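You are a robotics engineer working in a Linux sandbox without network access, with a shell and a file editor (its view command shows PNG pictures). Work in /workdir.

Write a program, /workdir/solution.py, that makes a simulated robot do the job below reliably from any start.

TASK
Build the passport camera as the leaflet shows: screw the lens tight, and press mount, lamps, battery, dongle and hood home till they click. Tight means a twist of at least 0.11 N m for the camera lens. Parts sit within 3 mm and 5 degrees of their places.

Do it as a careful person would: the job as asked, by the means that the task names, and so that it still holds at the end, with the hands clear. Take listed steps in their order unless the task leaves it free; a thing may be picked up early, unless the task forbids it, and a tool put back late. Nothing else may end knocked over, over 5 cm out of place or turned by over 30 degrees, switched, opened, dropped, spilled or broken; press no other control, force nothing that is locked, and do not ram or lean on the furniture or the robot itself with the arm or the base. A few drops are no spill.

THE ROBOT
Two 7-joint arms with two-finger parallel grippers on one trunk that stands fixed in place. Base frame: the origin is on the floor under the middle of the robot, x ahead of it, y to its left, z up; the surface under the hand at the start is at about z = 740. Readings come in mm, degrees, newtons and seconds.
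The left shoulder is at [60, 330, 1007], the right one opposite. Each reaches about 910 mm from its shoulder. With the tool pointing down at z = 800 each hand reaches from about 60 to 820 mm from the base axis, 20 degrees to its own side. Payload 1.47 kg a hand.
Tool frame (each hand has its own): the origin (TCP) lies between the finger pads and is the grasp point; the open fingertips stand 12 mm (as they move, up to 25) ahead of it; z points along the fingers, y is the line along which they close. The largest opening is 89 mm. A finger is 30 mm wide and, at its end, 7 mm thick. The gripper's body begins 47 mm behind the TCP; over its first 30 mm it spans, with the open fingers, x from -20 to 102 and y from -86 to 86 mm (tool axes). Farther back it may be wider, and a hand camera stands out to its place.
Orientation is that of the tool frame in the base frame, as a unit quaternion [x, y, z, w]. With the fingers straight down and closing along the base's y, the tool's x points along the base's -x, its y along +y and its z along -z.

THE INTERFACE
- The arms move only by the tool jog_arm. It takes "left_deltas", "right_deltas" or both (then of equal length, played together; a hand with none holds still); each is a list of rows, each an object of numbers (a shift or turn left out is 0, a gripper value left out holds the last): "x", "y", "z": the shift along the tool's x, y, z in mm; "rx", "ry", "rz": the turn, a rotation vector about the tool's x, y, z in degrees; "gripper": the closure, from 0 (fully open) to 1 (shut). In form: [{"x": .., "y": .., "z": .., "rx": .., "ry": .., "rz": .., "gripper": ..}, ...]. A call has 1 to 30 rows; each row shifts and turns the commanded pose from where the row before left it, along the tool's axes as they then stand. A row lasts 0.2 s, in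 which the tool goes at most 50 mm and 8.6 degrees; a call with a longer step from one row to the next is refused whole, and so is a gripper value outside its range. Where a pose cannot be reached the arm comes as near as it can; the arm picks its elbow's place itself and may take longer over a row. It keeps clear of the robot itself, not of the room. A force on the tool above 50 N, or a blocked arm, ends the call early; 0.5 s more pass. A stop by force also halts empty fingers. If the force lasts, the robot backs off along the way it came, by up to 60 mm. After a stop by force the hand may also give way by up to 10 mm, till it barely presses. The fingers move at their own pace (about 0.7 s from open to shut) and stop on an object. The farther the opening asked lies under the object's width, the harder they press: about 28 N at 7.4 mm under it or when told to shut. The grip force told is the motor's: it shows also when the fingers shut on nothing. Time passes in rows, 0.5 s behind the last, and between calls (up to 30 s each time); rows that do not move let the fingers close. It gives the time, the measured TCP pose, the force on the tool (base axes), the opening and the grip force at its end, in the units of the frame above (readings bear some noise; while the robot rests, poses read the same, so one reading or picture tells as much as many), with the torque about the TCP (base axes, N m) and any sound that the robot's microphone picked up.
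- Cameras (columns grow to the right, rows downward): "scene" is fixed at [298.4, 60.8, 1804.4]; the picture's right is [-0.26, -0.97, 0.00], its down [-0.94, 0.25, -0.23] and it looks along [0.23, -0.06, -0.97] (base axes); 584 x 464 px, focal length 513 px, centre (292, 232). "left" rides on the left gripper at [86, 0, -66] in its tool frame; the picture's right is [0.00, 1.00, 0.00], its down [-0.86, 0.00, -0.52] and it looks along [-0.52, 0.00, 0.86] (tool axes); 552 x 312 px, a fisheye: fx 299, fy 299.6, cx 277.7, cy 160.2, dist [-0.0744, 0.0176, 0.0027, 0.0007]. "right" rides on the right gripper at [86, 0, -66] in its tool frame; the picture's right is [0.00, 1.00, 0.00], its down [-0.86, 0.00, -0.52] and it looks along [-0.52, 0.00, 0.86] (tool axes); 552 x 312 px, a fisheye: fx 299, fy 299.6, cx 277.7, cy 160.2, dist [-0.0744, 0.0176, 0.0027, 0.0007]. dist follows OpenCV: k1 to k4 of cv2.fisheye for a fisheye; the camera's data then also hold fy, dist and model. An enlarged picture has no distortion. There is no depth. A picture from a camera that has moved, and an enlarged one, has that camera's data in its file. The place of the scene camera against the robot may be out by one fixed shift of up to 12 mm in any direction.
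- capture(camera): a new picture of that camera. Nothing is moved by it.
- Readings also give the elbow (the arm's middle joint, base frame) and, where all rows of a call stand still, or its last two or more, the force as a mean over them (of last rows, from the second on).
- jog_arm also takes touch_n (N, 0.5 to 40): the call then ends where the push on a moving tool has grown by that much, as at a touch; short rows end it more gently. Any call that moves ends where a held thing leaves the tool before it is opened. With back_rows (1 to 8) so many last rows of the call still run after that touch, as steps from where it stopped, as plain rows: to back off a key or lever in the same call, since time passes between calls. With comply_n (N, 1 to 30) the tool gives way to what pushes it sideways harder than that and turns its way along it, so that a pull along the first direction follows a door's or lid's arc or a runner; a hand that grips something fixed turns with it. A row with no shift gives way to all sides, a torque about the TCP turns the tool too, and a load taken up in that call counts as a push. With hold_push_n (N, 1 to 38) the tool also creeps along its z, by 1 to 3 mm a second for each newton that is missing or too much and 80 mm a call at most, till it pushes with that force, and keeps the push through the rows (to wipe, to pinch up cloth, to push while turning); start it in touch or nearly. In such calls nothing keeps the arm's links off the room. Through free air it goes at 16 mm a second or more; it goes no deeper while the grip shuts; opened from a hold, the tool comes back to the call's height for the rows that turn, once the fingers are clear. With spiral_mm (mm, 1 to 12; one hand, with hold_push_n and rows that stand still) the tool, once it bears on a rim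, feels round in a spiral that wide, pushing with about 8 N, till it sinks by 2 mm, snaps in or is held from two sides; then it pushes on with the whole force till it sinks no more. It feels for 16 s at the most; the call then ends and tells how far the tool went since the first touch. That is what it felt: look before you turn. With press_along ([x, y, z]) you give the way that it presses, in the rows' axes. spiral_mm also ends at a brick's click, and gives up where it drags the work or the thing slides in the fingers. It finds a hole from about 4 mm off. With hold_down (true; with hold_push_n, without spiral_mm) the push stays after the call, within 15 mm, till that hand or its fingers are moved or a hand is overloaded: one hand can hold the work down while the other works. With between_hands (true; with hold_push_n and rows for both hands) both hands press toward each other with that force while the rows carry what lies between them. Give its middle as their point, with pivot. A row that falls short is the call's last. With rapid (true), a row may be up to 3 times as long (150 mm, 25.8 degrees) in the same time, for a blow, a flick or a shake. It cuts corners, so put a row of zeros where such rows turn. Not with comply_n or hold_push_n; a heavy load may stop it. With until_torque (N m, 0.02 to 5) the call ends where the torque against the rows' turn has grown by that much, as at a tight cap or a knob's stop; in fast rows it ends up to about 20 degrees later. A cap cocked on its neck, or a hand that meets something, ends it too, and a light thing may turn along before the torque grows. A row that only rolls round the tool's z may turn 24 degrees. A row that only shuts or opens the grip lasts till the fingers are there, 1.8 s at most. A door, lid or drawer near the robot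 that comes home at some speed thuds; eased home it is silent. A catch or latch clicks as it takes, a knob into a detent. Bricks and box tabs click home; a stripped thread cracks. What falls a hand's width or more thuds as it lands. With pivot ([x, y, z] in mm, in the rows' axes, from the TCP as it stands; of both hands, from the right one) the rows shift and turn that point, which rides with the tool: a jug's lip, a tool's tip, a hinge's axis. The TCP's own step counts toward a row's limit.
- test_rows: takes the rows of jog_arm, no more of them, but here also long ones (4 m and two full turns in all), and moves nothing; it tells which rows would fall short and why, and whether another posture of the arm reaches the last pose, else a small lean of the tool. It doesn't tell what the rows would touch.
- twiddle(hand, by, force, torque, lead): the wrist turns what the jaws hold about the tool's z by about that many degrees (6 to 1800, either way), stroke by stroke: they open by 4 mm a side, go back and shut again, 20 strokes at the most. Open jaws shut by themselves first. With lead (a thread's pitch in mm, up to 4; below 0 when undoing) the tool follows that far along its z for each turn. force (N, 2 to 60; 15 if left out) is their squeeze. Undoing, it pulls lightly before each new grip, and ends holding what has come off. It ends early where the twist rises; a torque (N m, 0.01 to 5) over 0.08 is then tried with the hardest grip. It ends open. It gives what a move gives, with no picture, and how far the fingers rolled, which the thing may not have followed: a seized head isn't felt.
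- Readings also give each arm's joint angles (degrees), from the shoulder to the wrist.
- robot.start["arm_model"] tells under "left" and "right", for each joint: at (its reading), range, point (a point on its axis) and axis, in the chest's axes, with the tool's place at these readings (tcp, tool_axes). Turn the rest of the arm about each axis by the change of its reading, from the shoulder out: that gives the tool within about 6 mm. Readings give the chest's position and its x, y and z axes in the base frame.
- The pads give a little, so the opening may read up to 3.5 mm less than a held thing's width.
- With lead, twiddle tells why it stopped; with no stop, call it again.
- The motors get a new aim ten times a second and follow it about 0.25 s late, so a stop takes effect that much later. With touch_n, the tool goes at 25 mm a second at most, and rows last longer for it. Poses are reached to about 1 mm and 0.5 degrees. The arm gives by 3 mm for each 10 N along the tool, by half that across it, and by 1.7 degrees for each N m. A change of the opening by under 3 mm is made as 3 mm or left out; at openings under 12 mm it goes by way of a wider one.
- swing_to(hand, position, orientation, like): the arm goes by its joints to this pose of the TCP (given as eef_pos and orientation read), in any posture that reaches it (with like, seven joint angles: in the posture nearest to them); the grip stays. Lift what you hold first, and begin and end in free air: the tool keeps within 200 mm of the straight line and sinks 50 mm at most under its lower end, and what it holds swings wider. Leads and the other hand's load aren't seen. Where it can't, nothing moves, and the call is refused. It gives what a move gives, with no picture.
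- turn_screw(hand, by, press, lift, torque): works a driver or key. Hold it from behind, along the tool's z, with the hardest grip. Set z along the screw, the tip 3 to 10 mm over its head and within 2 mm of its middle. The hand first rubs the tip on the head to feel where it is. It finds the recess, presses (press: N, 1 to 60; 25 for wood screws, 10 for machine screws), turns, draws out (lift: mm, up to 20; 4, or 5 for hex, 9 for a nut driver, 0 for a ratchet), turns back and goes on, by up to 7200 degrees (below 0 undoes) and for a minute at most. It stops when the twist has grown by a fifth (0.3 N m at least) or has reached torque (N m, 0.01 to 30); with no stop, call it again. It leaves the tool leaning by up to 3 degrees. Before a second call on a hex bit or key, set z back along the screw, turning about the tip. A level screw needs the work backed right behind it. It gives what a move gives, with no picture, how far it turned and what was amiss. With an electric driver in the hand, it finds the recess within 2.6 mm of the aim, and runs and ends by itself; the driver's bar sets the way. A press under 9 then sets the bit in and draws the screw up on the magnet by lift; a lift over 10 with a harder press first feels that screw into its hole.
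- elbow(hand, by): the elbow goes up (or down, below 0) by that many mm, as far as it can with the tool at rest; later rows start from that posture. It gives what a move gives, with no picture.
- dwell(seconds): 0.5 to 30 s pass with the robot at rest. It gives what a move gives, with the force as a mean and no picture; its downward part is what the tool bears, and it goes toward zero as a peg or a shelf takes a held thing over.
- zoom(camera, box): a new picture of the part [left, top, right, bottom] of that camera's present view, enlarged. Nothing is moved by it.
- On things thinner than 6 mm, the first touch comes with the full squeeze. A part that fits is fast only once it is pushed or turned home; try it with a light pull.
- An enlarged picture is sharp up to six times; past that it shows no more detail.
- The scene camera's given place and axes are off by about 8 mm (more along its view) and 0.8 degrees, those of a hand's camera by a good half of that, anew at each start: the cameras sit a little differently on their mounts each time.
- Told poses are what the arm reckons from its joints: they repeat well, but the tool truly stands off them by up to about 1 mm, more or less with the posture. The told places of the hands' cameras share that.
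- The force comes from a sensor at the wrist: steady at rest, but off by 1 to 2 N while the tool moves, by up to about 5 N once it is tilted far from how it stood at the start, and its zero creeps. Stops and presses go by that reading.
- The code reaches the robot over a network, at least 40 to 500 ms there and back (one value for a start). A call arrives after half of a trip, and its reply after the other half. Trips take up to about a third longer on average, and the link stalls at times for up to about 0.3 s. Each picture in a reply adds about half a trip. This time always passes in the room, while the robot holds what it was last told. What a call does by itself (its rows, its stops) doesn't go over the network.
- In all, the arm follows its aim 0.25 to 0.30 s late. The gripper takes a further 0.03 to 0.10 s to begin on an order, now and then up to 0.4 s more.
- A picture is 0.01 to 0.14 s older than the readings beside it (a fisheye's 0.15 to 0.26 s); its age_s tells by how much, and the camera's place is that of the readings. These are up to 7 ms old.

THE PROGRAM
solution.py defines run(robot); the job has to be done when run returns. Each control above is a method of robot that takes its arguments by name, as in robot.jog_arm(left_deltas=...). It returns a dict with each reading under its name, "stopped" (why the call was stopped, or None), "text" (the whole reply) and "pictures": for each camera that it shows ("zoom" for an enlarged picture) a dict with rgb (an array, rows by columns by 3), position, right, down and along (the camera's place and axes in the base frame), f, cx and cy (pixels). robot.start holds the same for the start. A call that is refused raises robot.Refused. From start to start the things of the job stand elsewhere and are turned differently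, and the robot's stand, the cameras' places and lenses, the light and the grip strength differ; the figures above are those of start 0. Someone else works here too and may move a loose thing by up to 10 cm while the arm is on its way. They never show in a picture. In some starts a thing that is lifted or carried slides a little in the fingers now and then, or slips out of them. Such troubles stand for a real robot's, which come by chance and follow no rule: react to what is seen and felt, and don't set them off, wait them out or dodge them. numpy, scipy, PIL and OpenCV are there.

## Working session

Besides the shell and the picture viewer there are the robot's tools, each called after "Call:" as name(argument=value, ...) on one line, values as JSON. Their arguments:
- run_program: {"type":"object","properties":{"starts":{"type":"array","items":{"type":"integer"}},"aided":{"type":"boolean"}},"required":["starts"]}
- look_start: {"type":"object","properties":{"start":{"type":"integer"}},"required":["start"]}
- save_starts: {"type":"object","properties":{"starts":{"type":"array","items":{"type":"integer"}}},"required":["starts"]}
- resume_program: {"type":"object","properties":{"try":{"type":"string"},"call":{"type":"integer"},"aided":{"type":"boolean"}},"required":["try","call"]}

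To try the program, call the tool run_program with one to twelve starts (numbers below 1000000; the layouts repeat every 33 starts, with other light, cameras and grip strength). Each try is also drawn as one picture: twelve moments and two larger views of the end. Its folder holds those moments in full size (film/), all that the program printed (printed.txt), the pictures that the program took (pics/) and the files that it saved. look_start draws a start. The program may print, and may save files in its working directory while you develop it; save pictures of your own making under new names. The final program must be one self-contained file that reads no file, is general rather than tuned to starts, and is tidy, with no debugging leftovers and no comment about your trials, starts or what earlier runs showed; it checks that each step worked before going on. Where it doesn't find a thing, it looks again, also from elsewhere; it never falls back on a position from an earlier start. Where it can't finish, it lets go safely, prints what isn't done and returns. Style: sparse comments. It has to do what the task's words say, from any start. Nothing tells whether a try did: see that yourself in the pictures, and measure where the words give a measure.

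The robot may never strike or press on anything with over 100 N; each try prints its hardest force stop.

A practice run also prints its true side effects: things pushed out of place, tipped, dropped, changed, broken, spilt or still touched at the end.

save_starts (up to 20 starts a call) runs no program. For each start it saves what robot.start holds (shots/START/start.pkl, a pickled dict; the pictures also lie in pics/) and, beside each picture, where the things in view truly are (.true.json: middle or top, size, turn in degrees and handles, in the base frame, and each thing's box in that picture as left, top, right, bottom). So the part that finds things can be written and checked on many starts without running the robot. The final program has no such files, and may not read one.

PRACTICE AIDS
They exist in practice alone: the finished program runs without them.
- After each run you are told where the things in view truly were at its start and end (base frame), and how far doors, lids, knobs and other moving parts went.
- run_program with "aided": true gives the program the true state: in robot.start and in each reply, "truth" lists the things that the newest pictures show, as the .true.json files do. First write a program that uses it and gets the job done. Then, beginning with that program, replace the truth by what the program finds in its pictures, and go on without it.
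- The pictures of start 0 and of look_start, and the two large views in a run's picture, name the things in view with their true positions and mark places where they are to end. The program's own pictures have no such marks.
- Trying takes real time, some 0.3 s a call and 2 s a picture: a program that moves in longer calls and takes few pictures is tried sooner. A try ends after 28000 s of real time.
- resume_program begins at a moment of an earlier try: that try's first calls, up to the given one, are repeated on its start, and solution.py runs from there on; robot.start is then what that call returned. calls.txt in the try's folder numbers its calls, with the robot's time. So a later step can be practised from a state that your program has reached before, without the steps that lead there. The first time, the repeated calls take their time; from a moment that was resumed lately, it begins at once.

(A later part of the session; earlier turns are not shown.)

```bash
cd /workdir && sed -n 50,66p src/p4*; cat src/p5* src/p6*
```

```text
    return kept[:count]


def standing(kind, R, point, level):
    """The pose in which the part, turned by R, has its grip point over this point and rests at this level."""
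    x, y, _ = point - R[:, 2] * PARTS[kind].middle
    return Pose(np.array([x, y, level - (POINTS[kind] @ R[2]).min()]), R)


def resting(kind, rest, point, level, step):
    R = rot(*rest)
    upright = abs(R[2, 2]) > 0.9
    span = 360 if not upright else step if is_round(kind) else 180
    return [standing(kind, rot(z=yaw) @ R, point, level) for yaw in range(0, span, step)]


def footprints(pieces):


# ---------------------------------------------------------------- planning

PITCHES = (0, 7, -7, 14, -14, 22, -22, 30, -30, 38, -38, 45, -45, 52, -52)
LOOK_RISE = 50.0
Plan = namedtuple("Plan", "cost arm grip width opening goal")


@lru_cache(None)
def hand_points(opening):
    """Points on the hand, each with the room that it needs."""
    t, h = tip(opening), opening / 2
    points = [(x, h + y, t - z, 0) for x in (-15, -7.5, 0, 7.5, 15) for y in (0, 7) for z in (0, 8)]
    points += [(x, h + y, t - z, 0.5) for x, y in ((15, 7), (-15, 7), (8, 14), (-8, 14)) for z in (10, 20, 32)]
    points += [(x, y, z, 5) for x in (-20, 20) for y, z in
               ((h + 20, t - 45), (h / 2 + 42, -38), (h * 0.7 + 56, -48), (h * 0.7 + 56, -68))]
    points += [(x, y, z, 8) for x, z in ((26, -47), (-26, -47), (38, -100), (-38, -100), (38, -150), (-38, -150))
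               for y in (0, 26, 52)]
    points += [(x, y, z, 9) for x, z in ((-58, -88), (-58, -130), (75, -66), (88, -66), (102, -68), (112, -85), (112, -105))
               for y in (0, 16)]
    points += [(x, y, z, 10) for r, depth in ((55, -195), (100, -250)) for x, y, z in ring(r, depth, n=12) if y > -1]
    return np.unique(np.vstack([points, np.multiply(points, [1, -1, 1, 1])]), axis=0)


def room(pose, points, boxes):
    """The room left between these points of the tool and the table, and each of the boxes near them."""
    placed = pose(points[:, :3])
    return np.append((gaps(placed, boxes) - points[:, 3:]).min(0), (placed[:, 2] - points[:, 3]).min() - TABLE)


def near(boxes, point, distance=170):
    """The boxes that a hand at this point could meet."""
    return boxes[gaps(np.array([[*point[:2], 0]]), boxes)[0] < np.where(boxes[:, 7] < TABLE + 16, 0.5, 1) * distance]


def spare_reach(arm, pose):
    wrist = pose.p - 246.8 * pose.R[:, 2] - arm.shoulder
    along = wrist @ pose.R[:, 2]
    return 649 - np.hypot(along, np.sqrt(max(wrist @ wrist - along ** 2, 0)) - 76)


def twist(arm, pose):
    """How far the last joint stands from its middle, roughly."""
    return wrap(yaw_pitch(pose.R)[0] - bearing(pose.p - arm.shoulder))


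def strain(arm, pose, opening, boxes, rise):
    """How awkward a pose is; infinite where the hand cannot take it or rise from it."""
    pitch, turn = abs(yaw_pitch(pose.R)[1]), abs(twist(arm, pose))
    spare = min(spare_reach(arm, pose), spare_reach(arm, pose.moved(rise * UP)))
    if spare < 5 or turn > 140 - 0.7 * pitch:
        return np.inf
    left = room(pose, hand_points(round(opening)), boxes)
    if left.min() < 0.3:
        return np.inf
    crowding = min(np.exp(-left / 3).sum(), 1.5 * np.exp(-left.min() / 3))
    return (turn / 110) ** 2 + 4 * np.exp((5 - spare) / 12) + 2 * crowding + pitch / 30


def tool_over(point, yaw, pitch, width, offset):
    """The pose with the fingertips' lowest edge at this point's height, their middle by offset up the slope from it."""
    R = pointing(yaw, pitch)
    anchor = R @ [-offset * np.sign(pitch), 0, tip(width)]
    lowest = R @ [-15 * np.sign(pitch), 0, tip(width)]
    return Pose(point - [anchor[0], anchor[1], lowest[2]], R)


def sides(thing):
    """The yaws of the tool at which the fingers meet two sides of the thing, each with the width."""
    part, R = PARTS[thing.kind], thing.pose.R
    if is_round(thing.kind):
        found = [(yaw, part.widths[0]) for yaw in (range(0, 180, 15) if abs(R[2, 2]) > 0.9 else [bearing(R[:, 2])])]
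    else:
        found = [(bearing(R[:, i]) + 90, part.widths[i]) for i in (0, 1) if abs(R[2, i]) < 0.6]
    return [(yaw + flip, width) for yaw, width in found for flip in (0, 180)]


def grips(thing):
    """The usual ways to take a thing: pose of the tool, width, and a cost."""
    part = PARTS[thing.kind]
    for (yaw, width), pitch, (rank, low) in product(sides(thing), PITCHES, enumerate(part.lows)):
        if abs(pitch) <= (part.lean + 20 if thing.kind == "board" else 60):
            offset = min(abs(pitch) * 15 / 35, 15)
            if thing.kind == "filter":
                # So low a ring slips out under the pads unless it lies near their lowest corner.
                offset, low = 10, max(low - 5 * np.sin(np.radians(abs(pitch))), 1.2)
            point = np.append(thing.middle[:2], thing.bottom + low)
            yield tool_over(point, yaw, pitch, width, offset), width, rank + width / 25


def rescue_grips(thing):
    """Ways to take a thing that lies badly: shallow, near an edge of the pads, or by its ends."""
    ways, axis, length = sides(thing), thing.pose.R[:, 2], POINTS[thing.kind][:, 2].max()
    if abs(axis[2]) < 0.3 and abs(length - 2 * PARTS[thing.kind].middle) < 2:
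        ways += [(bearing(axis) + turn, length) for turn in (90, -90)]
    for (yaw, width), pitch, offset, depth in product(ways, PITCHES, (0, 5, -5, 10, -10), (7, 4.5, 2, -0.5)):
        R = pointing(yaw, pitch)
        yield Pose(thing.middle - R @ [offset, 0, tip(width) - depth], R), width, width / 25 + abs(offset) / 8 + (7 - depth) ** 2 / 10


def openings(width):
    return min(width + 14, OPEN), min(width + 7, OPEN)


def reachable_grips(arms, thing, world, ways=grips):
    boxes = near(world.obstacles(thing), thing.middle)
    for arm, (grip, width, cost) in product(arms, list(ways(thing))):
        for rank, opening in enumerate(openings(width)):
            extra = strain(arm, grip, opening, boxes, LOOK_RISE)
            if extra < np.inf and room(grip, hand_points(round(width)), boxes).min() > 0:
                yield Plan(cost + rank + extra + arm.reluctance(grip), arm, grip, width, opening, None)
                break


def carried(hold, slack=0):
    """The tool's pitches that bring a face of the held thing down, to within slack; each with the thing's axes at yaw 0."""
    upright = np.degrees(np.arctan2(hold.R[0, 2], -hold.R[2, 2]))
    for flat in wrap(upright + np.arange(0, 360, 90)):
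        for pitch in {flat, np.clip(flat, -30, 48)}:
            if abs(pitch) < 59 and abs(pitch - flat) <= slack:
                yield pitch, pointing(0, pitch) @ hold.R


def cheapest(options):
    return min(options, key=lambda plan: plan.cost, default=None)


def plan_seating(arms, thing, seat, world):
    """The best way to take the thing straight to its seat, or None."""
    part = PARTS[thing.kind]
    boxes = near(world.obstacles(thing), seat.p)
    known, best = {}, None
    for plan in sorted(reachable_grips(arms, thing, world), key=lambda plan: plan.cost):
        if best and plan.cost > best.cost:
            break
        hold = centred(plan.grip, thing)
        for pitch, R in carried(hold):
            if R[2, 2] < 0.9 or abs(pitch) > part.lean + 0.1:
                continue
            fitting = bearing(seat.R[:, 0]) - bearing(R[:, 0])
            for yaw in range(0, 360, 15) if is_round(thing.kind) else (fitting, fitting + 180):
                goal = Pose(seat.p, rot(z=yaw) @ R)
                tool = (goal @ hold.inv()).moved(part.drop * UP)
                key = (plan.arm.hand, round(yaw), round(pitch), round(tool.p[2]), plan.width)
                if key not in known:
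                    known[key] = strain(plan.arm, tool, openings(plan.width)[1], boxes, part.rim + 14)
                cost = plan.cost + known[key] + abs(twist(plan.arm, tool) - twist(plan.arm, plan.grip)) / 200
                if cost < (best.cost if best else np.inf):
                    best = plan._replace(cost=cost, goal=goal)
    return best


def free_spots(world, thing, towards, count=5):
    """Bare places on the table, well apart, near this point."""
    spots = np.mgrid[380:680:20, -400:401:20, TABLE:TABLE + 1].reshape(3, -1).T
    gap = gaps(spots, world.obstacles(thing)).min(1)
    cost = norm(spots - towards) / 100 + np.maximum(110 - gap, 0) / 12 + 100 * (gap < 45)
    chosen = []
    for spot in spots[np.argsort(cost)]:
        if all(norm(spot - other) > 90 for other in chosen):
            chosen.append(spot)
            if len(chosen) == count:
                break
    return chosen


def way_out(world, thing):
    """The shift along the ground that brings the thing farthest from what stands round it."""
    boxes = world.obstacles(thing)
    boxes, start = boxes[boxes[:, 7] > thing.bottom + 3], thing.middle * FLAT
    return max(ring(40, 0, n=16), key=lambda way: np.minimum(gaps(start + np.outer([0.3, 0.6, 1], way), boxes).min(1), 70).sum())


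def settings_down(plan, thing, spot, boxes, R):
    """The ways to set the gripped thing down on a spot, with its axes R at any yaw, each with a cost."""
    hold = centred(plan.grip, thing)
    for yaw in range(0, 360, 30):
        goal = standing(thing.kind, rot(z=yaw) @ R, spot, TABLE)
        tool = (goal @ hold.inv()).moved((PARTS[thing.kind].drop * (thing.kind == "board") + 0.5) * UP)
        cost = strain(plan.arm, tool, plan.width + 14, boxes, 30)
        if cost < np.inf:
            yield plan._replace(cost=plan.cost + cost + abs(twist(plan.arm, tool) - twist(plan.arm, plan.grip)) / 200, goal=goal)


def plan_relay(arms, takers, thing, seat, world):
    """The best way to set the thing down where it can be taken anew for its seat, or None."""
    starts = sorted(reachable_grips(takers, thing, world), key=lambda plan: plan.cost)
    kinds = {}
    for plan in starts:
        kinds.setdefault((plan.arm.hand, round(yaw_pitch(plan.grip.R)[1])), plan)
    others, best = copy(world), None
    others.loose = [t for t in world.loose if t is not thing]
    for spot in free_spots(world, thing, np.array([520, (thing.middle[1] + 2 * seat.p[1]) / 3, TABLE])):
        boxes, outcomes = near(world.obstacles(thing), spot), {}
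        for plan in kinds.values():
            for _, R in carried(centred(plan.grip, thing)):
                for option in [] if toppled(thing.kind, R) else settings_down(plan, thing, spot, boxes, R):
                    axes = option.goal.R[:, 2] if is_round(thing.kind) else option.goal.R[:, ::2].ravel()
                    outcomes.setdefault(tuple(np.rint(axes * 1.4).astype(int)), []).append(option)
        for option in map(cheapest, outcomes.values()):
            onward = plan_seating(arms, Thing(thing.kind, option.goal), seat, others)
            if onward and option.cost + onward.cost < (best.cost if best else np.inf):
                best = option._replace(cost=option.cost + onward.cost)
    return best


def plan_rescue(plans, thing, world):
    """The best of these grips by which to set the thing down in the open, as near to upright as may be; or None."""
    spots = [(spot, near(world.obstacles(thing), spot)) for spot in free_spots(world, thing, thing.middle - [120, 0, 0], 4)]
    options = []
    for plan in plans:
        for _, R in carried(centred(plan.grip, thing), 32):
            rest = squared(thing.kind, R, UP)
            options.append((plan._replace(cost=plan.cost + 20 * toppled(thing.kind, rest) + norm(rotvec(rest @ R.T)) / 12), R))
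    best = None
    for plan, R in sorted(options, key=lambda option: option[0].cost):
        if best and plan.cost + 1 > best.cost:
            break
        found = [option._replace(cost=option.cost + rank / 2) for rank, (spot, boxes) in enumerate(spots)
                 for option in settings_down(plan, thing, spot, boxes, R)]
        best = cheapest(found + [best] * bool(best))
    return best


def plan_touch(arms, point, width, world, without=None):
    """The best arm and pose to bring the fingertips to this point; spread ones slide off unless they stand upright."""
    boxes = near(world.obstacles(without), point)
    options = [Plan(strain(arm, pose.moved(2 * UP), width, boxes, 25) + arm.reluctance(pose) + abs(pitch) * width / 25,
                    arm, pose, width, width, None)
               for yaw, pitch in product(range(0, 360, 15), PITCHES[:11])
               for pose in [tool_over(point, yaw, pitch, width, 15)] for arm in arms]
    return cheapest(plan for plan in options if plan.cost < np.inf)


def sweep(arm, a, b, step=36.0, turn=7.0):
    """Poses from a to b, eased at both ends, turning the way that the last joint allows."""
    (yaw, pitch), (end_yaw, end_pitch) = yaw_pitch(a.R), yaw_pitch(b.R)
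    swing = twist(arm, b) - twist(arm, a) + wrap(bearing(b.p - arm.shoulder) - bearing(a.p - arm.shoulder))
    rest, end_rest = rotvec(pointing(yaw, pitch).T @ a.R), rotvec(pointing(end_yaw, end_pitch).T @ b.R)
    length = max(norm(b.p - a.p) / step, (np.hypot(swing, end_pitch - pitch) + norm(end_rest - rest)) / turn)
    if length < 0.002:
        return []
    weights = np.r_[0.35, 0.7, np.ones(int(np.ceil(max(length - 2.1, 0)))), 0.7, 0.35] if length > 0.7 else np.ones(1)
    return [Pose(a.p + s * (b.p - a.p), pointing(yaw + s * swing, pitch + s * (end_pitch - pitch))
                 @ rot(*rest + s * (end_rest - rest))) for s in np.cumsum(weights) / weights.sum()]


def route(arm, start, goal, points, boxes):
    """Corners of a way from start to goal: up, across clear of everything, and down."""
    def raised(pose, z):
        while z > pose.p[2] and spare_reach(arm, pose.moved((z - pose.p[2]) * UP)) < 3:
            z -= 5
        return pose.moved(max(z - pose.p[2], 0) * UP)

    def drawn_in(pose, z, pull):
        return Pose(np.array([min(pose.p[0], max(pose.p[0] - pull, 400)), pose.p[1], z]), pose.R)

    boxes = boxes[(boxes[:, 7] > TABLE + 16)]
    least = min(2, spare_reach(arm, start) - 1.5)
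    ways = sorted(product(range(0, 260, 12), (0, 50, 110, 200)), key=lambda o: o[0] + 0.45 * o[1])
    for floor, (rise, pull) in product((41, 15), ways):
        below = np.vstack([boxes, [600, 0, 1, 0, 900, 900, 0, TABLE + floor]])
        z = max(start.p[2], goal.p[2]) + rise
        corners = [raised(start, z), drawn_in(start, z, pull), drawn_in(goal, z, pull), raised(goal, z)]
        if all(spare_reach(arm, pose) > least and room(pose, points, below).min() > 8
               for a, b in zip(corners, corners[1:]) for pose in [a, *sweep(arm, a, b, 14, 7)]):
            return [*corners, goal]
    raise Shortfall("no clear way there")


# ---------------------------------------------------------------- one arm

POSTURE = [5.0, -10.0, 0.0, 120.0, 0.0, 60.0, 5.0]


class Arm:
    def __init__(self, robot, hand, sounds):
        self.robot, self.hand, self.sounds = robot, hand, sounds
        self.shoulder = np.array([60.0, 330.0 * SIDE[hand], 1007.0])
        self.mount = self.offset = self.gain = self.wide = self.held = None
        self.failed = []
        self.call("dwell", seconds=0.5)
        self.aim, self.readings = self.pose, 1

    def call(self, name, **arguments):
        try:
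            reply = getattr(self.robot, name)(**arguments)
        except self.robot.Refused as refusal:
            raise Setback(f"{name} was refused: {refusal}") from None
        if f"{self.hand}_eef_pos" in reply:
            self.pose = Pose(np.array(reply[f"{self.hand}_eef_pos"], float),
                             Rotation.from_quat(reply[f"{self.hand}_orientation"]).as_matrix())
            self.width = reply[f"{self.hand}_width"]
            self.joints = np.array(reply[f"{self.hand}_joint angles"])
            self.force = np.array(reply[f"{self.hand}_ft_force"])
        self.sounds.update(re.findall("snap|click|pop", "".join(re.findall("heard:.*", reply["text"]))))
        if self.held and "held thing left the tool" in (reply["stopped"] or ""):
            self.held, self.aim, self.readings = None, self.pose, 0
            raise Setback("the part slipped out of the fingers")
        return reply

    @property
    def clicks(self):
        """How many parts have clicked home and not popped out again."""
        return self.sounds["snap"] + self.sounds["click"] - self.sounds["pop"]

    @property
    def contorted(self):
        """Whether the shoulder or the wrist has drifted over into its mirrored posture, where joints soon run out."""
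        return abs(self.joints[2]) > 75 or abs(self.joints[4]) > 110

    def reluctance(self, pose):
        """A cost for turning the hand far, and for poses like those that failed."""
        again = sum(norm(pose.p - other.p) < 30 and abs(pose.R[:, 1] @ other.R[:, 1]) > 0.95 for other in self.failed)
        return abs(twist(self, pose) - twist(self, self.aim)) / 250 + norm(pose.p - self.aim.p) / 500 + 3 * again

    def jog(self, rows, **options):
        return self.call("jog_arm", **{f"{self.hand}_deltas": rows}, **options)

    def follow(self, poses, opening=None, **options):
        """Runs through the poses; returns why it stopped early, if it did."""
        rows = []
        for a, b in zip([self.aim, *poses], poses):
            step = a.inv() @ b
            rows.append(dict(zip(("x", "y", "z", "rx", "ry", "rz"), map(float, [*step.p, *rotvec(step.R)]))))
        rows.append({})
        if opening is not None:
            rows[0]["gripper"] = float(1 - opening / OPEN)
        for first in range(0, len(rows), 30):
            stopped = self.jog(rows[first:first + 30], **options)["stopped"]
            if stopped:
                self.aim, self.readings = self.pose, 0
                return stopped
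        # The commanded pose is not told: it is reckoned from the rows and from the mean of the readings.
        self.readings += 1
        goal, share = [self.aim, *poses][-1], 1 / min(self.readings, 8)
        if norm(self.pose.p - goal.p) > 2.5:
            share, self.readings = 1, 0
        self.aim = goal.moved(share * (self.pose.p - goal.p)).turned(rot(*share * rotvec(self.pose.R @ goal.R.T)))
        return None

    def move(self, *corners, opening=None):
        for allowed in (3.5, 3.5, 6):
            poses = [pose for a, b in zip([self.aim, *corners], corners) for pose in sweep(self, a, b)]
            stopped = self.follow(poses, opening)
            goal, corners = corners[-1], corners[-1:]
            miss = norm(self.pose.p - goal.p) + 2 * norm(rotvec(self.pose.R @ goal.R.T))
            if stopped or miss > 25:
                break
            if miss < allowed:
                return
        self.failed.append(goal)
        raise Shortfall(f"the {self.hand} hand did not get there")

    def rise(self, height):
        while height > 10 and spare_reach(self, self.aim.moved(height * UP)) < 2:
            height -= 5
        goal = self.aim.moved(height * UP)
        if "left the tool" in (self.follow(sweep(self, self.aim, goal, 20)) or ""):
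            self.follow(sweep(self, self.aim, goal, 20))

    def feel(self, goal, step, force=4.0):
        """Goes toward the goal in short rows; true if something was touched."""
        self.zero = self.force
        count = int(np.ceil(norm(goal.p - self.aim.p) / step)) or 1
        turn = rotvec(goal.R @ self.aim.R.T)
        poses = [self.aim.moved(s * (goal.p - self.aim.p)).turned(rot(*s * turn)) for s in np.arange(1, count + 1) / count]
        return self.follow(poses, touch_n=force) is not None

    def grip(self, opening):
        self.jog([{"gripper": float(1 - opening / OPEN)}])

    def release(self, gap):
        self.held = None
        self.grip(min(self.width + gap, OPEN))

    def downward(self):
        """The way to press down, leaning toward the shoulder against the arm's give."""
        outward = (self.pose.p - self.shoulder) * FLAT
        return -UP - 0.28 * self.pose.R[2, 2] ** 2 * outward / norm(outward)

    def push(self, force, shifts=np.zeros((5, 3))):
        rows = [dict(zip("xyz", map(float, shift))) for shift in shifts @ self.pose.R]
        self.jog(rows, hold_push_n=force, press_along=(self.downward() @ self.pose.R).tolist())
        self.aim, self.readings = self.pose, 0

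    def push_straight(self, force, anchor=None):
        """Presses down and gives way to what bore sideways, but comes back from a drift off the anchor."""
        shifts = np.zeros((5, 3))
        shifts[0] = np.clip((self.force - self.zero) / 4 + (0 if anchor is None else anchor - self.pose.p), -2.5, 2.5) * FLAT
        self.push(force, shifts)

    def push_home(self, home, clicks, *forces):
        """Presses ever harder till so many clicks are reached or the fingers slip past home, then eases off."""
        anchor = self.pose.p
        for force in forces:
            if self.clicks < clicks and self.pose.p[2] > min(home.p[2], anchor[2] - 1) - 1.5:
                self.push_straight(force, anchor)
        self.push(2)

    def shove(self):
        """Presses a little harder than a held push can."""
        self.feel(self.aim.moved(50 * self.downward()), 2, 40)
        self.push(2)

    def enclosed(self):
        """Whether the held part, eased off what it rests on, is kept from moving sideways."""
        self.rise(1 + 0.85 * np.clip(self.force[2] - self.zero[2], 2, 5))
        places = []
        for shift in (4, -8, 4):
            self.jog([{"y": shift}, {}, {}])
            places.append(self.pose.p)
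        return norm(places[0] - places[1]) < 3

    def rub(self, radius):
        """Circles out and back under a light push, so that the held part finds its hole."""
        turn = np.arange(28) * np.pi / 4
        reach = radius * np.interp(turn, [0, 5 * np.pi, 6 * np.pi, turn[-1]], [0.3, 1, 1, 0])
        path = reach[:, None] * np.c_[np.cos(turn), np.sin(turn), 0 * turn]
        self.push(4, np.diff(path, axis=0, prepend=0, append=np.zeros((2, 3))))

    def twiddle(self, degrees, torque):
        """Screws with a light grip and rolls the wrist back; gives the degrees turned and whether the torque was met."""
        reply = self.call("twiddle", hand=self.hand, by=degrees, force=3, torque=torque, lead=1.0)
        self.aim, self.readings = self.pose, 0
        self.grip(60)
        excess = SIDE[self.hand] * (self.joints[6] - np.clip(self.joints[6], -90, 90))
        if excess:
            self.follow([self.aim @ at(0, 0, 0, turn) for turn in np.linspace(0, excess, 13)[1:]])
        return float(re.search(r"rolled: (\S+)", reply["text"])[1]), "torque" in (reply["stopped"] or "")

    def swing(self, pose):
        self.call("swing_to", hand=self.hand, position=pose.p.tolist(),
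                  orientation=Rotation.from_matrix(pose.R).as_quat().tolist(), like=POSTURE)
        self.aim, self.readings = pose, 8

    def look(self, point=None, radius=None):
        """A picture from the hand's camera, enlarged about a point if one is given."""
        if point is None:
            reply = self.call("capture", camera=self.hand)
        else:
            camera = self.pose @ self.mount @ (self.offset or at(0, 0, 0))
            half = min(self.wide.shot["f"] * radius / norm(point - camera.p), 155)
            middle = np.clip(self.wide.project(point, camera), 0.6 * half, self.wide.size - 0.6 * half)
            box = np.clip([middle - half, middle + half], 0, self.wide.size)
            reply = self.call("zoom", camera=self.hand, box=[int(v) for v in box.ravel()])
        view = View(next(iter(reply["pictures"].values())), self.offset, 1.0 if self.gain is None else self.gain)
        if self.mount is None:
            self.mount, self.wide = self.pose.inv() @ view.told, view
        view.tool = view.told @ self.mount.inv()
        view.front = [(look, view.tool(points)) for look, points in finger_shape(self.width)]
        return view

    def calibrate(self):
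        self.call("dwell", seconds=1)
        self.mount = None
        self.look()
        views = [self.look(self.pose([0, 50 * s, 0]), 25) for s in (1, -1)]
        widths = [self.width] * 2
        self.grip(22)
        self.call("dwell", seconds=0.5)
        views.append(self.look(self.pose([0, 0, 8]), 30))
        offset, share = calibrate(views, widths + [self.width])
        self.grip(OPEN)
        if share < 0.4:
            raise Setback(f"the {self.hand} camera does not show the fingers clearly")
        self.offset = offset
```

```bash
cd /workdir && cat src/p7*
```

```text
# ---------------------------------------------------------------- the job

class Job:
    def __init__(self, robot):
        self.sounds = Counter()
        self.arms = [Arm(robot, hand, self.sounds) for hand in HANDS]
        self.world = World()
        self.rounds = 0
        self.pending = None
        self.retried = []
        self.silent = []

    # ---- getting about

    def travel(self, arm, goal, opening=None):
        for other in self.arms:
            if other is not arm and other.aim.p[1] * SIDE[other.hand] < 200 + max(goal.p[1] * SIDE[other.hand], 60):
                self.park(other)
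        self.cross(arm, goal, opening)

    def cross(self, arm, goal, opening=None):
        """Goes to the goal, by way of the usual posture if need be."""
        if not (arm.contorted and norm(goal.p - arm.aim.p) > 80):
            with suppress(Shortfall):
                return self.fly(arm, goal, opening)
        rest = np.array([520, 280 * SIDE[arm.hand], 1000.0])
        try:
            self.fly(arm, Pose(rest, arm.aim.R))
        except Shortfall:
            arm.rise(rest[2] - arm.pose.p[2])
        with suppress(Setback):
            arm.swing(Pose(rest, pointing(0)))
        self.fly(arm, goal, opening)

    def fly(self, arm, goal, opening=None):
        points = hand_points(round(max(arm.width, opening or 0)))
        if arm.held:
            outline_points = arm.held.pose(POINTS[arm.held.kind][::3])
            points = np.vstack([points, np.c_[outline_points, np.zeros(len(outline_points))]])
        corners = route(arm, arm.aim, goal, points, self.world.obstacles())
        if opening is not None and norm(corners[0].p - arm.aim.p) > 3 and arm.aim.p[2] < TABLE + 100:
            arm.move(corners.pop(0))
        arm.move(*corners, opening=opening)

    def park(self, arm):
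        side = SIDE[arm.hand]
        if arm.aim.p[1] * side < 520 or arm.aim.p[0] > 400:
            self.cross(arm, Pose(np.array([330, 530 * side, 960.0]), pointing(30 * side)))

    def stations(self, arm):
        """The poses to look over the table from; others in each round."""
        shift = [(0, 0), (25, -70), (-25, 60), (10, -120)][self.rounds % 4]
        return [Pose(np.array([x, y * SIDE[arm.hand], 1080.0]), pointing(0, 31 if x < 600 else 36))
                for x, y in np.add([(380, 230), (530, 290), (670, 230)], shift)]

    def prepare(self):
        arms = [arm for arm in self.arms if arm.offset is None]
        for arm in sorted(arms, key=lambda arm: -arm.pose.p[1] * SIDE[arm.hand]):
            arm.swing(self.stations(arm)[0])
        for arm in arms:
            arm.calibrate()

    def survey(self):
        views = []
        for arm in self.arms:
            stations, own = self.stations(arm), []
            if self.world.housing:
                self.travel(arm, stations[0], OPEN)
            for pose in stations:
                arm.move(pose, opening=OPEN)
                own.append(arm.look())
            if arm.gain is None:
                arm.gain = white_balance(own)
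                for view in own:
                    view.rgb *= np.float32(arm.gain)
            views += own
        self.world.update(views)

    # ---- taking a part

    def choose(self, thing, place, takers):
        """A plan to seat the thing, or to set it down at a better spot first; and whether it seats."""
        world = self.world
        seat = world.housing @ at(*place)
        if not (toppled(thing.kind, thing.pose.R) or thing.leaning):
            direct = plan_seating(takers, thing, seat, world)
            if direct is None or direct.cost > 13:
                relay = plan_relay(self.arms, takers, thing, seat, world)
                if relay and (direct is None or relay.cost + 1 < direct.cost):
                    return relay, False
            if direct:
                return direct, True
        return plan_rescue(reachable_grips(takers, thing, world, rescue_grips), thing, world), False

    def examine(self, arm, thing):
        """Finds from close by how the thing lies; true if that took looks from other sides too."""
        world, views, guesses = self.world, [], []
        middle, start = thing.middle, arm.aim
        for turn in (0, 100, -100, 55, -55, 30, -30):
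            if turn:
                pose = at(*middle, turn) @ at(*-middle) @ start
                if strain(arm, pose, arm.width, near(world.obstacles(), middle), 0) == np.inf:
                    continue
                self.cross(arm, pose)
            views.append(arm.look(middle, 0.5 * np.ptp(POINTS[thing.kind], axis=0).max() + 30))
            found = world.guesses(views[-1], thing)
            guesses += found
            if found[0].plain and not turn or len(views) == 3 or max(guess.score for guess in guesses) < 0.3:
                break
        world.settle(thing, views, guesses)
        return len(views) > 1

    def drag(self, thing):
        """Draws a thing that can't be gripped where it lies into free room, with the fingertips on its top."""
        top = np.append(thing.middle[:2], thing.pose(POINTS[thing.kind])[:, 2].max())
        plan = plan_touch(self.arms, top, 0, self.world, thing)
        if plan:
            arm = plan.arm
            self.travel(arm, plan.grip.moved(15 * UP), 0)
            if arm.feel(plan.grip.moved((thing.bottom - top[2] - 2) * UP), 2):
                arm.push(4, np.tile(way_out(self.world, thing) / 12, (12, 1)))
            arm.rise(35)

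    def take(self, thing, place):
        """Grips the thing; returns the plan and whether that leads to the seat."""
        world = self.world
        plan = (None if toppled(thing.kind, thing.pose.R) else self.choose(thing, place, self.arms)[0]) or plan_touch(self.arms, thing.middle + 15 * UP, 40, world, thing)
        if plan is None:
            raise Setback(f"the {thing.kind} is out of reach")
        for _ in range(3):
            arm = plan.arm
            self.travel(arm, plan.grip.moved(LOOK_RISE * UP), plan.opening)
            thorough = self.examine(arm, thing)
            plan, seats = self.choose(thing, place, [arm])
            if plan is None:
                plan, seats = self.choose(thing, place, [other for other in self.arms if other is not arm])
            if plan is None:
                self.drag(thing)
                raise Setback(f"there was no room to take the {thing.kind}")
            above = plan.grip.moved(LOOK_RISE * UP)
            if plan.arm is arm and (thorough or norm(above.p - arm.aim.p) < 14 and norm(rotvec(above.R @ arm.aim.R.T)) < 20):
                break
        arm = plan.arm
        self.travel(arm, above, plan.opening)
        if arm.feel(plan.grip, 4, 5):
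            if arm.pose.p[2] > plan.grip.p[2] + 3:
                arm.failed.append(plan.grip)
                if sum(norm(pose.p - plan.grip.p) < 30 for pose in arm.failed) > 1:
                    arm.rise(35)
                    self.drag(thing)
                raise Setback(f"the fingers met something over the {thing.kind}")
            arm.follow([arm.aim.moved(1.5 * UP)])
        arm.grip(plan.width - 8)
        if abs(arm.width - plan.width) > 1.6:
            arm.failed.append(plan.grip)
            arm.grip(plan.opening)
            raise Setback(f"the fingers missed the {thing.kind}")
        arm.held = Thing(thing.kind, centred(arm.pose, thing))
        world.loose.remove(thing)
        return plan, seats

    def set_down(self, arm, goal):
        """Lowers the held thing onto the table and lets go."""
        tool = goal @ arm.held.pose.inv()
        self.travel(arm, tool.moved(30 * UP))
        if not arm.feel(tool.moved(10 * UP), 4, 5):
            arm.feel(tool.moved(-3 * UP), 1.5)
        kind = arm.held.kind
        self.world.loose.append(Thing(kind, standing(kind, squared(kind, goal.R, UP), Thing(kind, goal).middle, TABLE)))
        arm.release(14)
        arm.rise(35)

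    def put_aside(self, arm):
        thing = Thing(arm.held.kind, arm.aim @ arm.held.pose)
        plan = plan_rescue([Plan(0, arm, arm.aim, arm.width, arm.width, None)], thing, self.world)
        if plan is None:
            raise Setback("no room to set the part down")
        self.set_down(arm, plan.goal)

    def empty_hands(self):
        for arm in self.arms:
            if arm.pose.p[2] < TABLE + 150:
                arm.rise(25)
            try:
                if arm.held:
                    self.put_aside(arm)
            except Setback:
                if arm.held:
                    arm.feel(arm.aim.moved((TABLE - 3 - Thing(arm.held.kind, arm.aim @ arm.held.pose).bottom) * UP), 2)
                    arm.release(14)
                arm.rise(35)

    # ---- seating a part

    def clicks_due(self):
        return sum(kind in CLICKING for kind, _ in self.world.seated) - len(self.silent)

    def sight(self, arm, place):
        """With the part over its seat: finds it in the fingers and gives the pose that it is to take."""
        world, kind = self.world, arm.held.kind
        view = arm.look(world.housing(place) + (PARTS[kind].rim + 8) * UP, 62)
        spread = [2, 0.4, 1, 0.3, 0.2 if kind == "dongle" else 2, 0.3]
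        held, share = refit(view, kind, view.tool @ arm.held.pose, spread, axes=view.tool.R,
                            behind=world.pieces(world.assembly()) + view.front)
        if share < 0.2:
            raise Setback(f"the {kind} has shifted in the fingers")
        arm.held.pose = view.tool.inv() @ held
        seat = world.find_seat(view, place, PARTS[kind].base, Thing(kind, held).pieces())
        if is_round(kind):
            return Pose(seat.p, rot(*np.degrees(np.cross(held.R[:, 2], UP))) @ held.R)
        return Pose(seat.p, seat.R if seat.R[:, 0] @ held.R[:, 0] > 0 else seat.R @ rot(z=180))

    def lower(self, arm, home, radius):
        """Lowers the held part toward this pose of the tool and feels round; true once it is in its seat."""
        kind = arm.held.kind
        part, clicks = PARTS[kind], arm.clicks + (kind in CLICKING)

        def higher_than(height):
            return not (kind in CLICKING and arm.clicks >= clicks) and arm.pose.p[2] - home.p[2] > height

        arm.move(home.moved((part.rim + 7) * UP))
        # A lens that meets its thread while gripped pries the mount loose, so it is let go just before.
        if not arm.feel(home.moved((part.drop if kind == "lens" else -3) * UP), 1.5) and kind == "lens":
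            return True
        arm.push(5)
        if higher_than(part.catch + 1.2):
            arm.push_straight(4)
            arm.rub(radius)
        arm.push_straight(8)
        arm.push_home(home, clicks, *(14, 20) if kind in CLICKING else ())
        return not higher_than((part.rim + part.catch) / 2) or arm.enclosed()

    def insert(self, arm, goal, place):
        """Brings the held part into its seat."""
        kind = arm.held.kind
        rim = PARTS[kind].rim
        for radius in (2, 2.5, 3.5, 4):
            self.travel(arm, (goal @ arm.held.pose.inv()).moved(max(rim + 11, 52 - place[2]) * UP))
            goal = self.sight(arm, place)
            home = goal @ arm.held.pose.inv()
            if self.lower(arm, home, radius):
                return
            # It stood on the rim, which tells how far it has slid in the fingers.
            slide = np.clip(arm.pose.p[2] - home.p[2] - rim - 1.5, 0, 6)
            arm.held.pose = arm.held.pose.moved(-slide * arm.pose.R[2])
            arm.rise(10)
        raise Setback(f"the {kind} does not go into its seat")

    def draw_near(self, arm):
        """With the board on its pins: draws the housing closer if no hand could stand upright over the lens."""
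        lens = Pose(self.world.housing([*CENTRE, 90]), pointing(0))
        best = max(self.arms, key=lambda arm: spare_reach(arm, lens))
        lack, way = 18 - spare_reach(best, lens), (best.shoulder - lens.p) * FLAT
        if lack > 0:
            start = arm.pose.p
            arm.feel(arm.aim.moved(min(lack + 8, 40) * way / norm(way)), 2, 25)
            self.world.housing = self.world.housing.moved((arm.pose.p - start) * FLAT)
            arm.push_straight(2)

    def bring(self, kind, place):
        """Fetches a part, by way of a better spot if need be, and lets it go in its seat."""
        world = self.world
        for _ in range(4):
            things = [t for t in world.loose if t.kind == kind]
            if not things:
                raise Setback(f"no {kind} is in sight")
            thing = max(things, key=lambda t: t.middle[0] + 1000 * min(t.score, 0.3) + 10 * world.level(t.middle))
            plan, seats = self.take(thing, place)
            if seats:
                break
            self.set_down(plan.arm, plan.goal)
        else:
            raise Setback(f"the {kind} cannot be brought to its seat")
        arm = plan.arm
        self.insert(arm, plan.goal, place)
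        if kind == "board":
            self.draw_near(arm)
        world.seated.append((kind, place))
        self.pending = kind, place
        arm.release(7)
        arm.rise(TABLE + place[2] + POINTS[kind][:, 2].max() + 18 - (arm.pose.p[2] - tip(arm.width)))

    # ---- making it fast

    def press(self, kind, place, hard=False):
        """Presses a part with the fingertips till all has clicked; gives how far above home it then stands."""
        world, part = self.world, PARTS[kind]
        opening, face = part.press
        seat = world.housing(place)
        plan = plan_touch(self.arms, seat + face * UP, opening, world)
        if plan is None:
            raise Setback(f"no way to press the {kind}")
        arm = plan.arm
        self.travel(arm, plan.grip.moved(25 * UP), opening)
        home = plan.grip.moved((world.find_seat(arm.look(seat, 85), place, None).p - seat) * FLAT)
        arm.move(home.moved((part.rim + 5) * UP))
        if arm.feel(home.moved(-4 * UP), 1.5):
            arm.push(5)
            if arm.pose.p[2] - home.p[2] > part.catch + 1.5 and kind not in CLICKING:
                arm.rub(3)
        height = arm.pose.p[2] - home.p[2]
        if -2.5 < height < part.rim + 1.5:
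            arm.push_home(home, self.clicks_due(), 10, 18, 24, 28, 32, 35, 38, 38)
            if hard and arm.clicks < self.clicks_due() and arm.pose.p[2] > home.p[2] - 1.5:
                arm.shove()
            height = max(arm.pose.p[2] - home.p[2], 0)
        arm.rise(25)
        if not -2.5 < height < (part.rim + part.catch) / 2:
            self.unseat(kind, place)
        return height

    def unseat(self, kind, place):
        self.world.seated.remove((kind, place))
        self.pending = None
        raise Setback(f"the {kind} is not in its seat")

    def screw(self, place):
        """Screws the lens tight with a light, well centred grip, which does not pry the mount loose."""
        centre = self.world.housing([*CENTRE, 70])
        arm = min(self.arms, key=lambda arm: norm(arm.aim.p - centre) - 200 * min(spare_reach(arm, Pose(centre + 25 * UP, pointing(0))), 5))
        outward = bearing(centre - arm.shoulder)
        self.travel(arm, Pose(centre + 50 * UP, pointing(outward - 45)), 56)
        centre[:2] = self.world.find_seat(arm.look(centre, 62), place, "lens").p[:2]
        arm.move(Pose(centre + 45 * UP, pointing(outward - 45)))
        if arm.feel(Pose(centre, pointing(outward - 45)), 4, 5):
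            raise Setback("the fingers met something beside the lens")
        for turn in (-45, 45):
            arm.move(Pose(centre, pointing(outward + turn)), opening=54)
            arm.grip(0)
            across_pads = arm.pose.R[:, 1] * FLAT
            centre = centre + across_pads * (across_pads @ (arm.pose.p - centre))
            arm.grip(54)
        for _ in range(6):
            arm.move(Pose(centre, pointing(outward + 45)), opening=54)
            turned, tight = arm.twiddle(600, 0.18)
            if tight and turned < 15:
                arm.rise(55)
                return
        raise Setback("the lens does not get tight")

    def fasten(self, kind, place):
        """Sees to it that the part last brought is home, and that all before it still are."""
        if kind not in CLICKING:
            self.press(kind, place)
        if kind == "lens":
            self.screw(place)
            if self.press(kind, place) > 2:
                raise Setback("the lens is not screwed down")
        stack = [step for step in self.world.seated if step[1][:2] == CENTRE]
        others = [step for step in self.world.seated if step not in stack[:-1] and self.sounds["pop"]]
        others.sort(key=lambda step: norm(np.subtract(step[1], place)))
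        for rank, step in enumerate([(kind, place)] * 2 + others):
            if self.arms[0].clicks >= self.clicks_due():
                return
            self.press(*step, hard=rank == 1)
        if self.arms[0].clicks < self.clicks_due() and kind in CLICKING and (kind, place) not in self.retried:
            self.retried.append((kind, place))
            self.unseat(kind, place)
        self.silent += [kind if kind in CLICKING else "mount"] * (self.clicks_due() - self.arms[0].clicks)

    # ---- the whole

    def remaining(self):
        """The parts still to go on, step by step."""
        return [[self.pending]] * bool(self.pending) + self.world.steps_left()

    def install(self):
        step = max(self.remaining()[0], key=lambda item: self.world.housing(item[1])[0])
        if not self.pending:
            self.bring(*step)
        self.fasten(*step)
        self.pending = None

    def build(self):
        setbacks = 0
        while self.remaining() and setbacks < 7 and self.rounds < 30:
            try:
                self.empty_hands()
                self.prepare()
                self.survey()
                while self.remaining():
                    self.install()
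                    setbacks = 0
            except (Setback, ValueError, cv2.error) as setback:
                print(f"Looking again: {setback}")
                setbacks += 1
            self.rounds += 1

    def finish(self):
        self.empty_hands()
        for arm in self.arms:
            try:
                if self.world.housing:
                    self.park(arm)
            except Setback:
                arm.rise(100)
        undone = [f"fit the {kind}" for step in self.remaining() for kind, _ in step]
        undone += [f"click the {kind} home" for kind in self.silent]
        print("Not done: " + ", ".join(undone) if undone else "The camera is built.")


def run(robot):
    job = Job(robot)
    job.build()
    job.finish()
```

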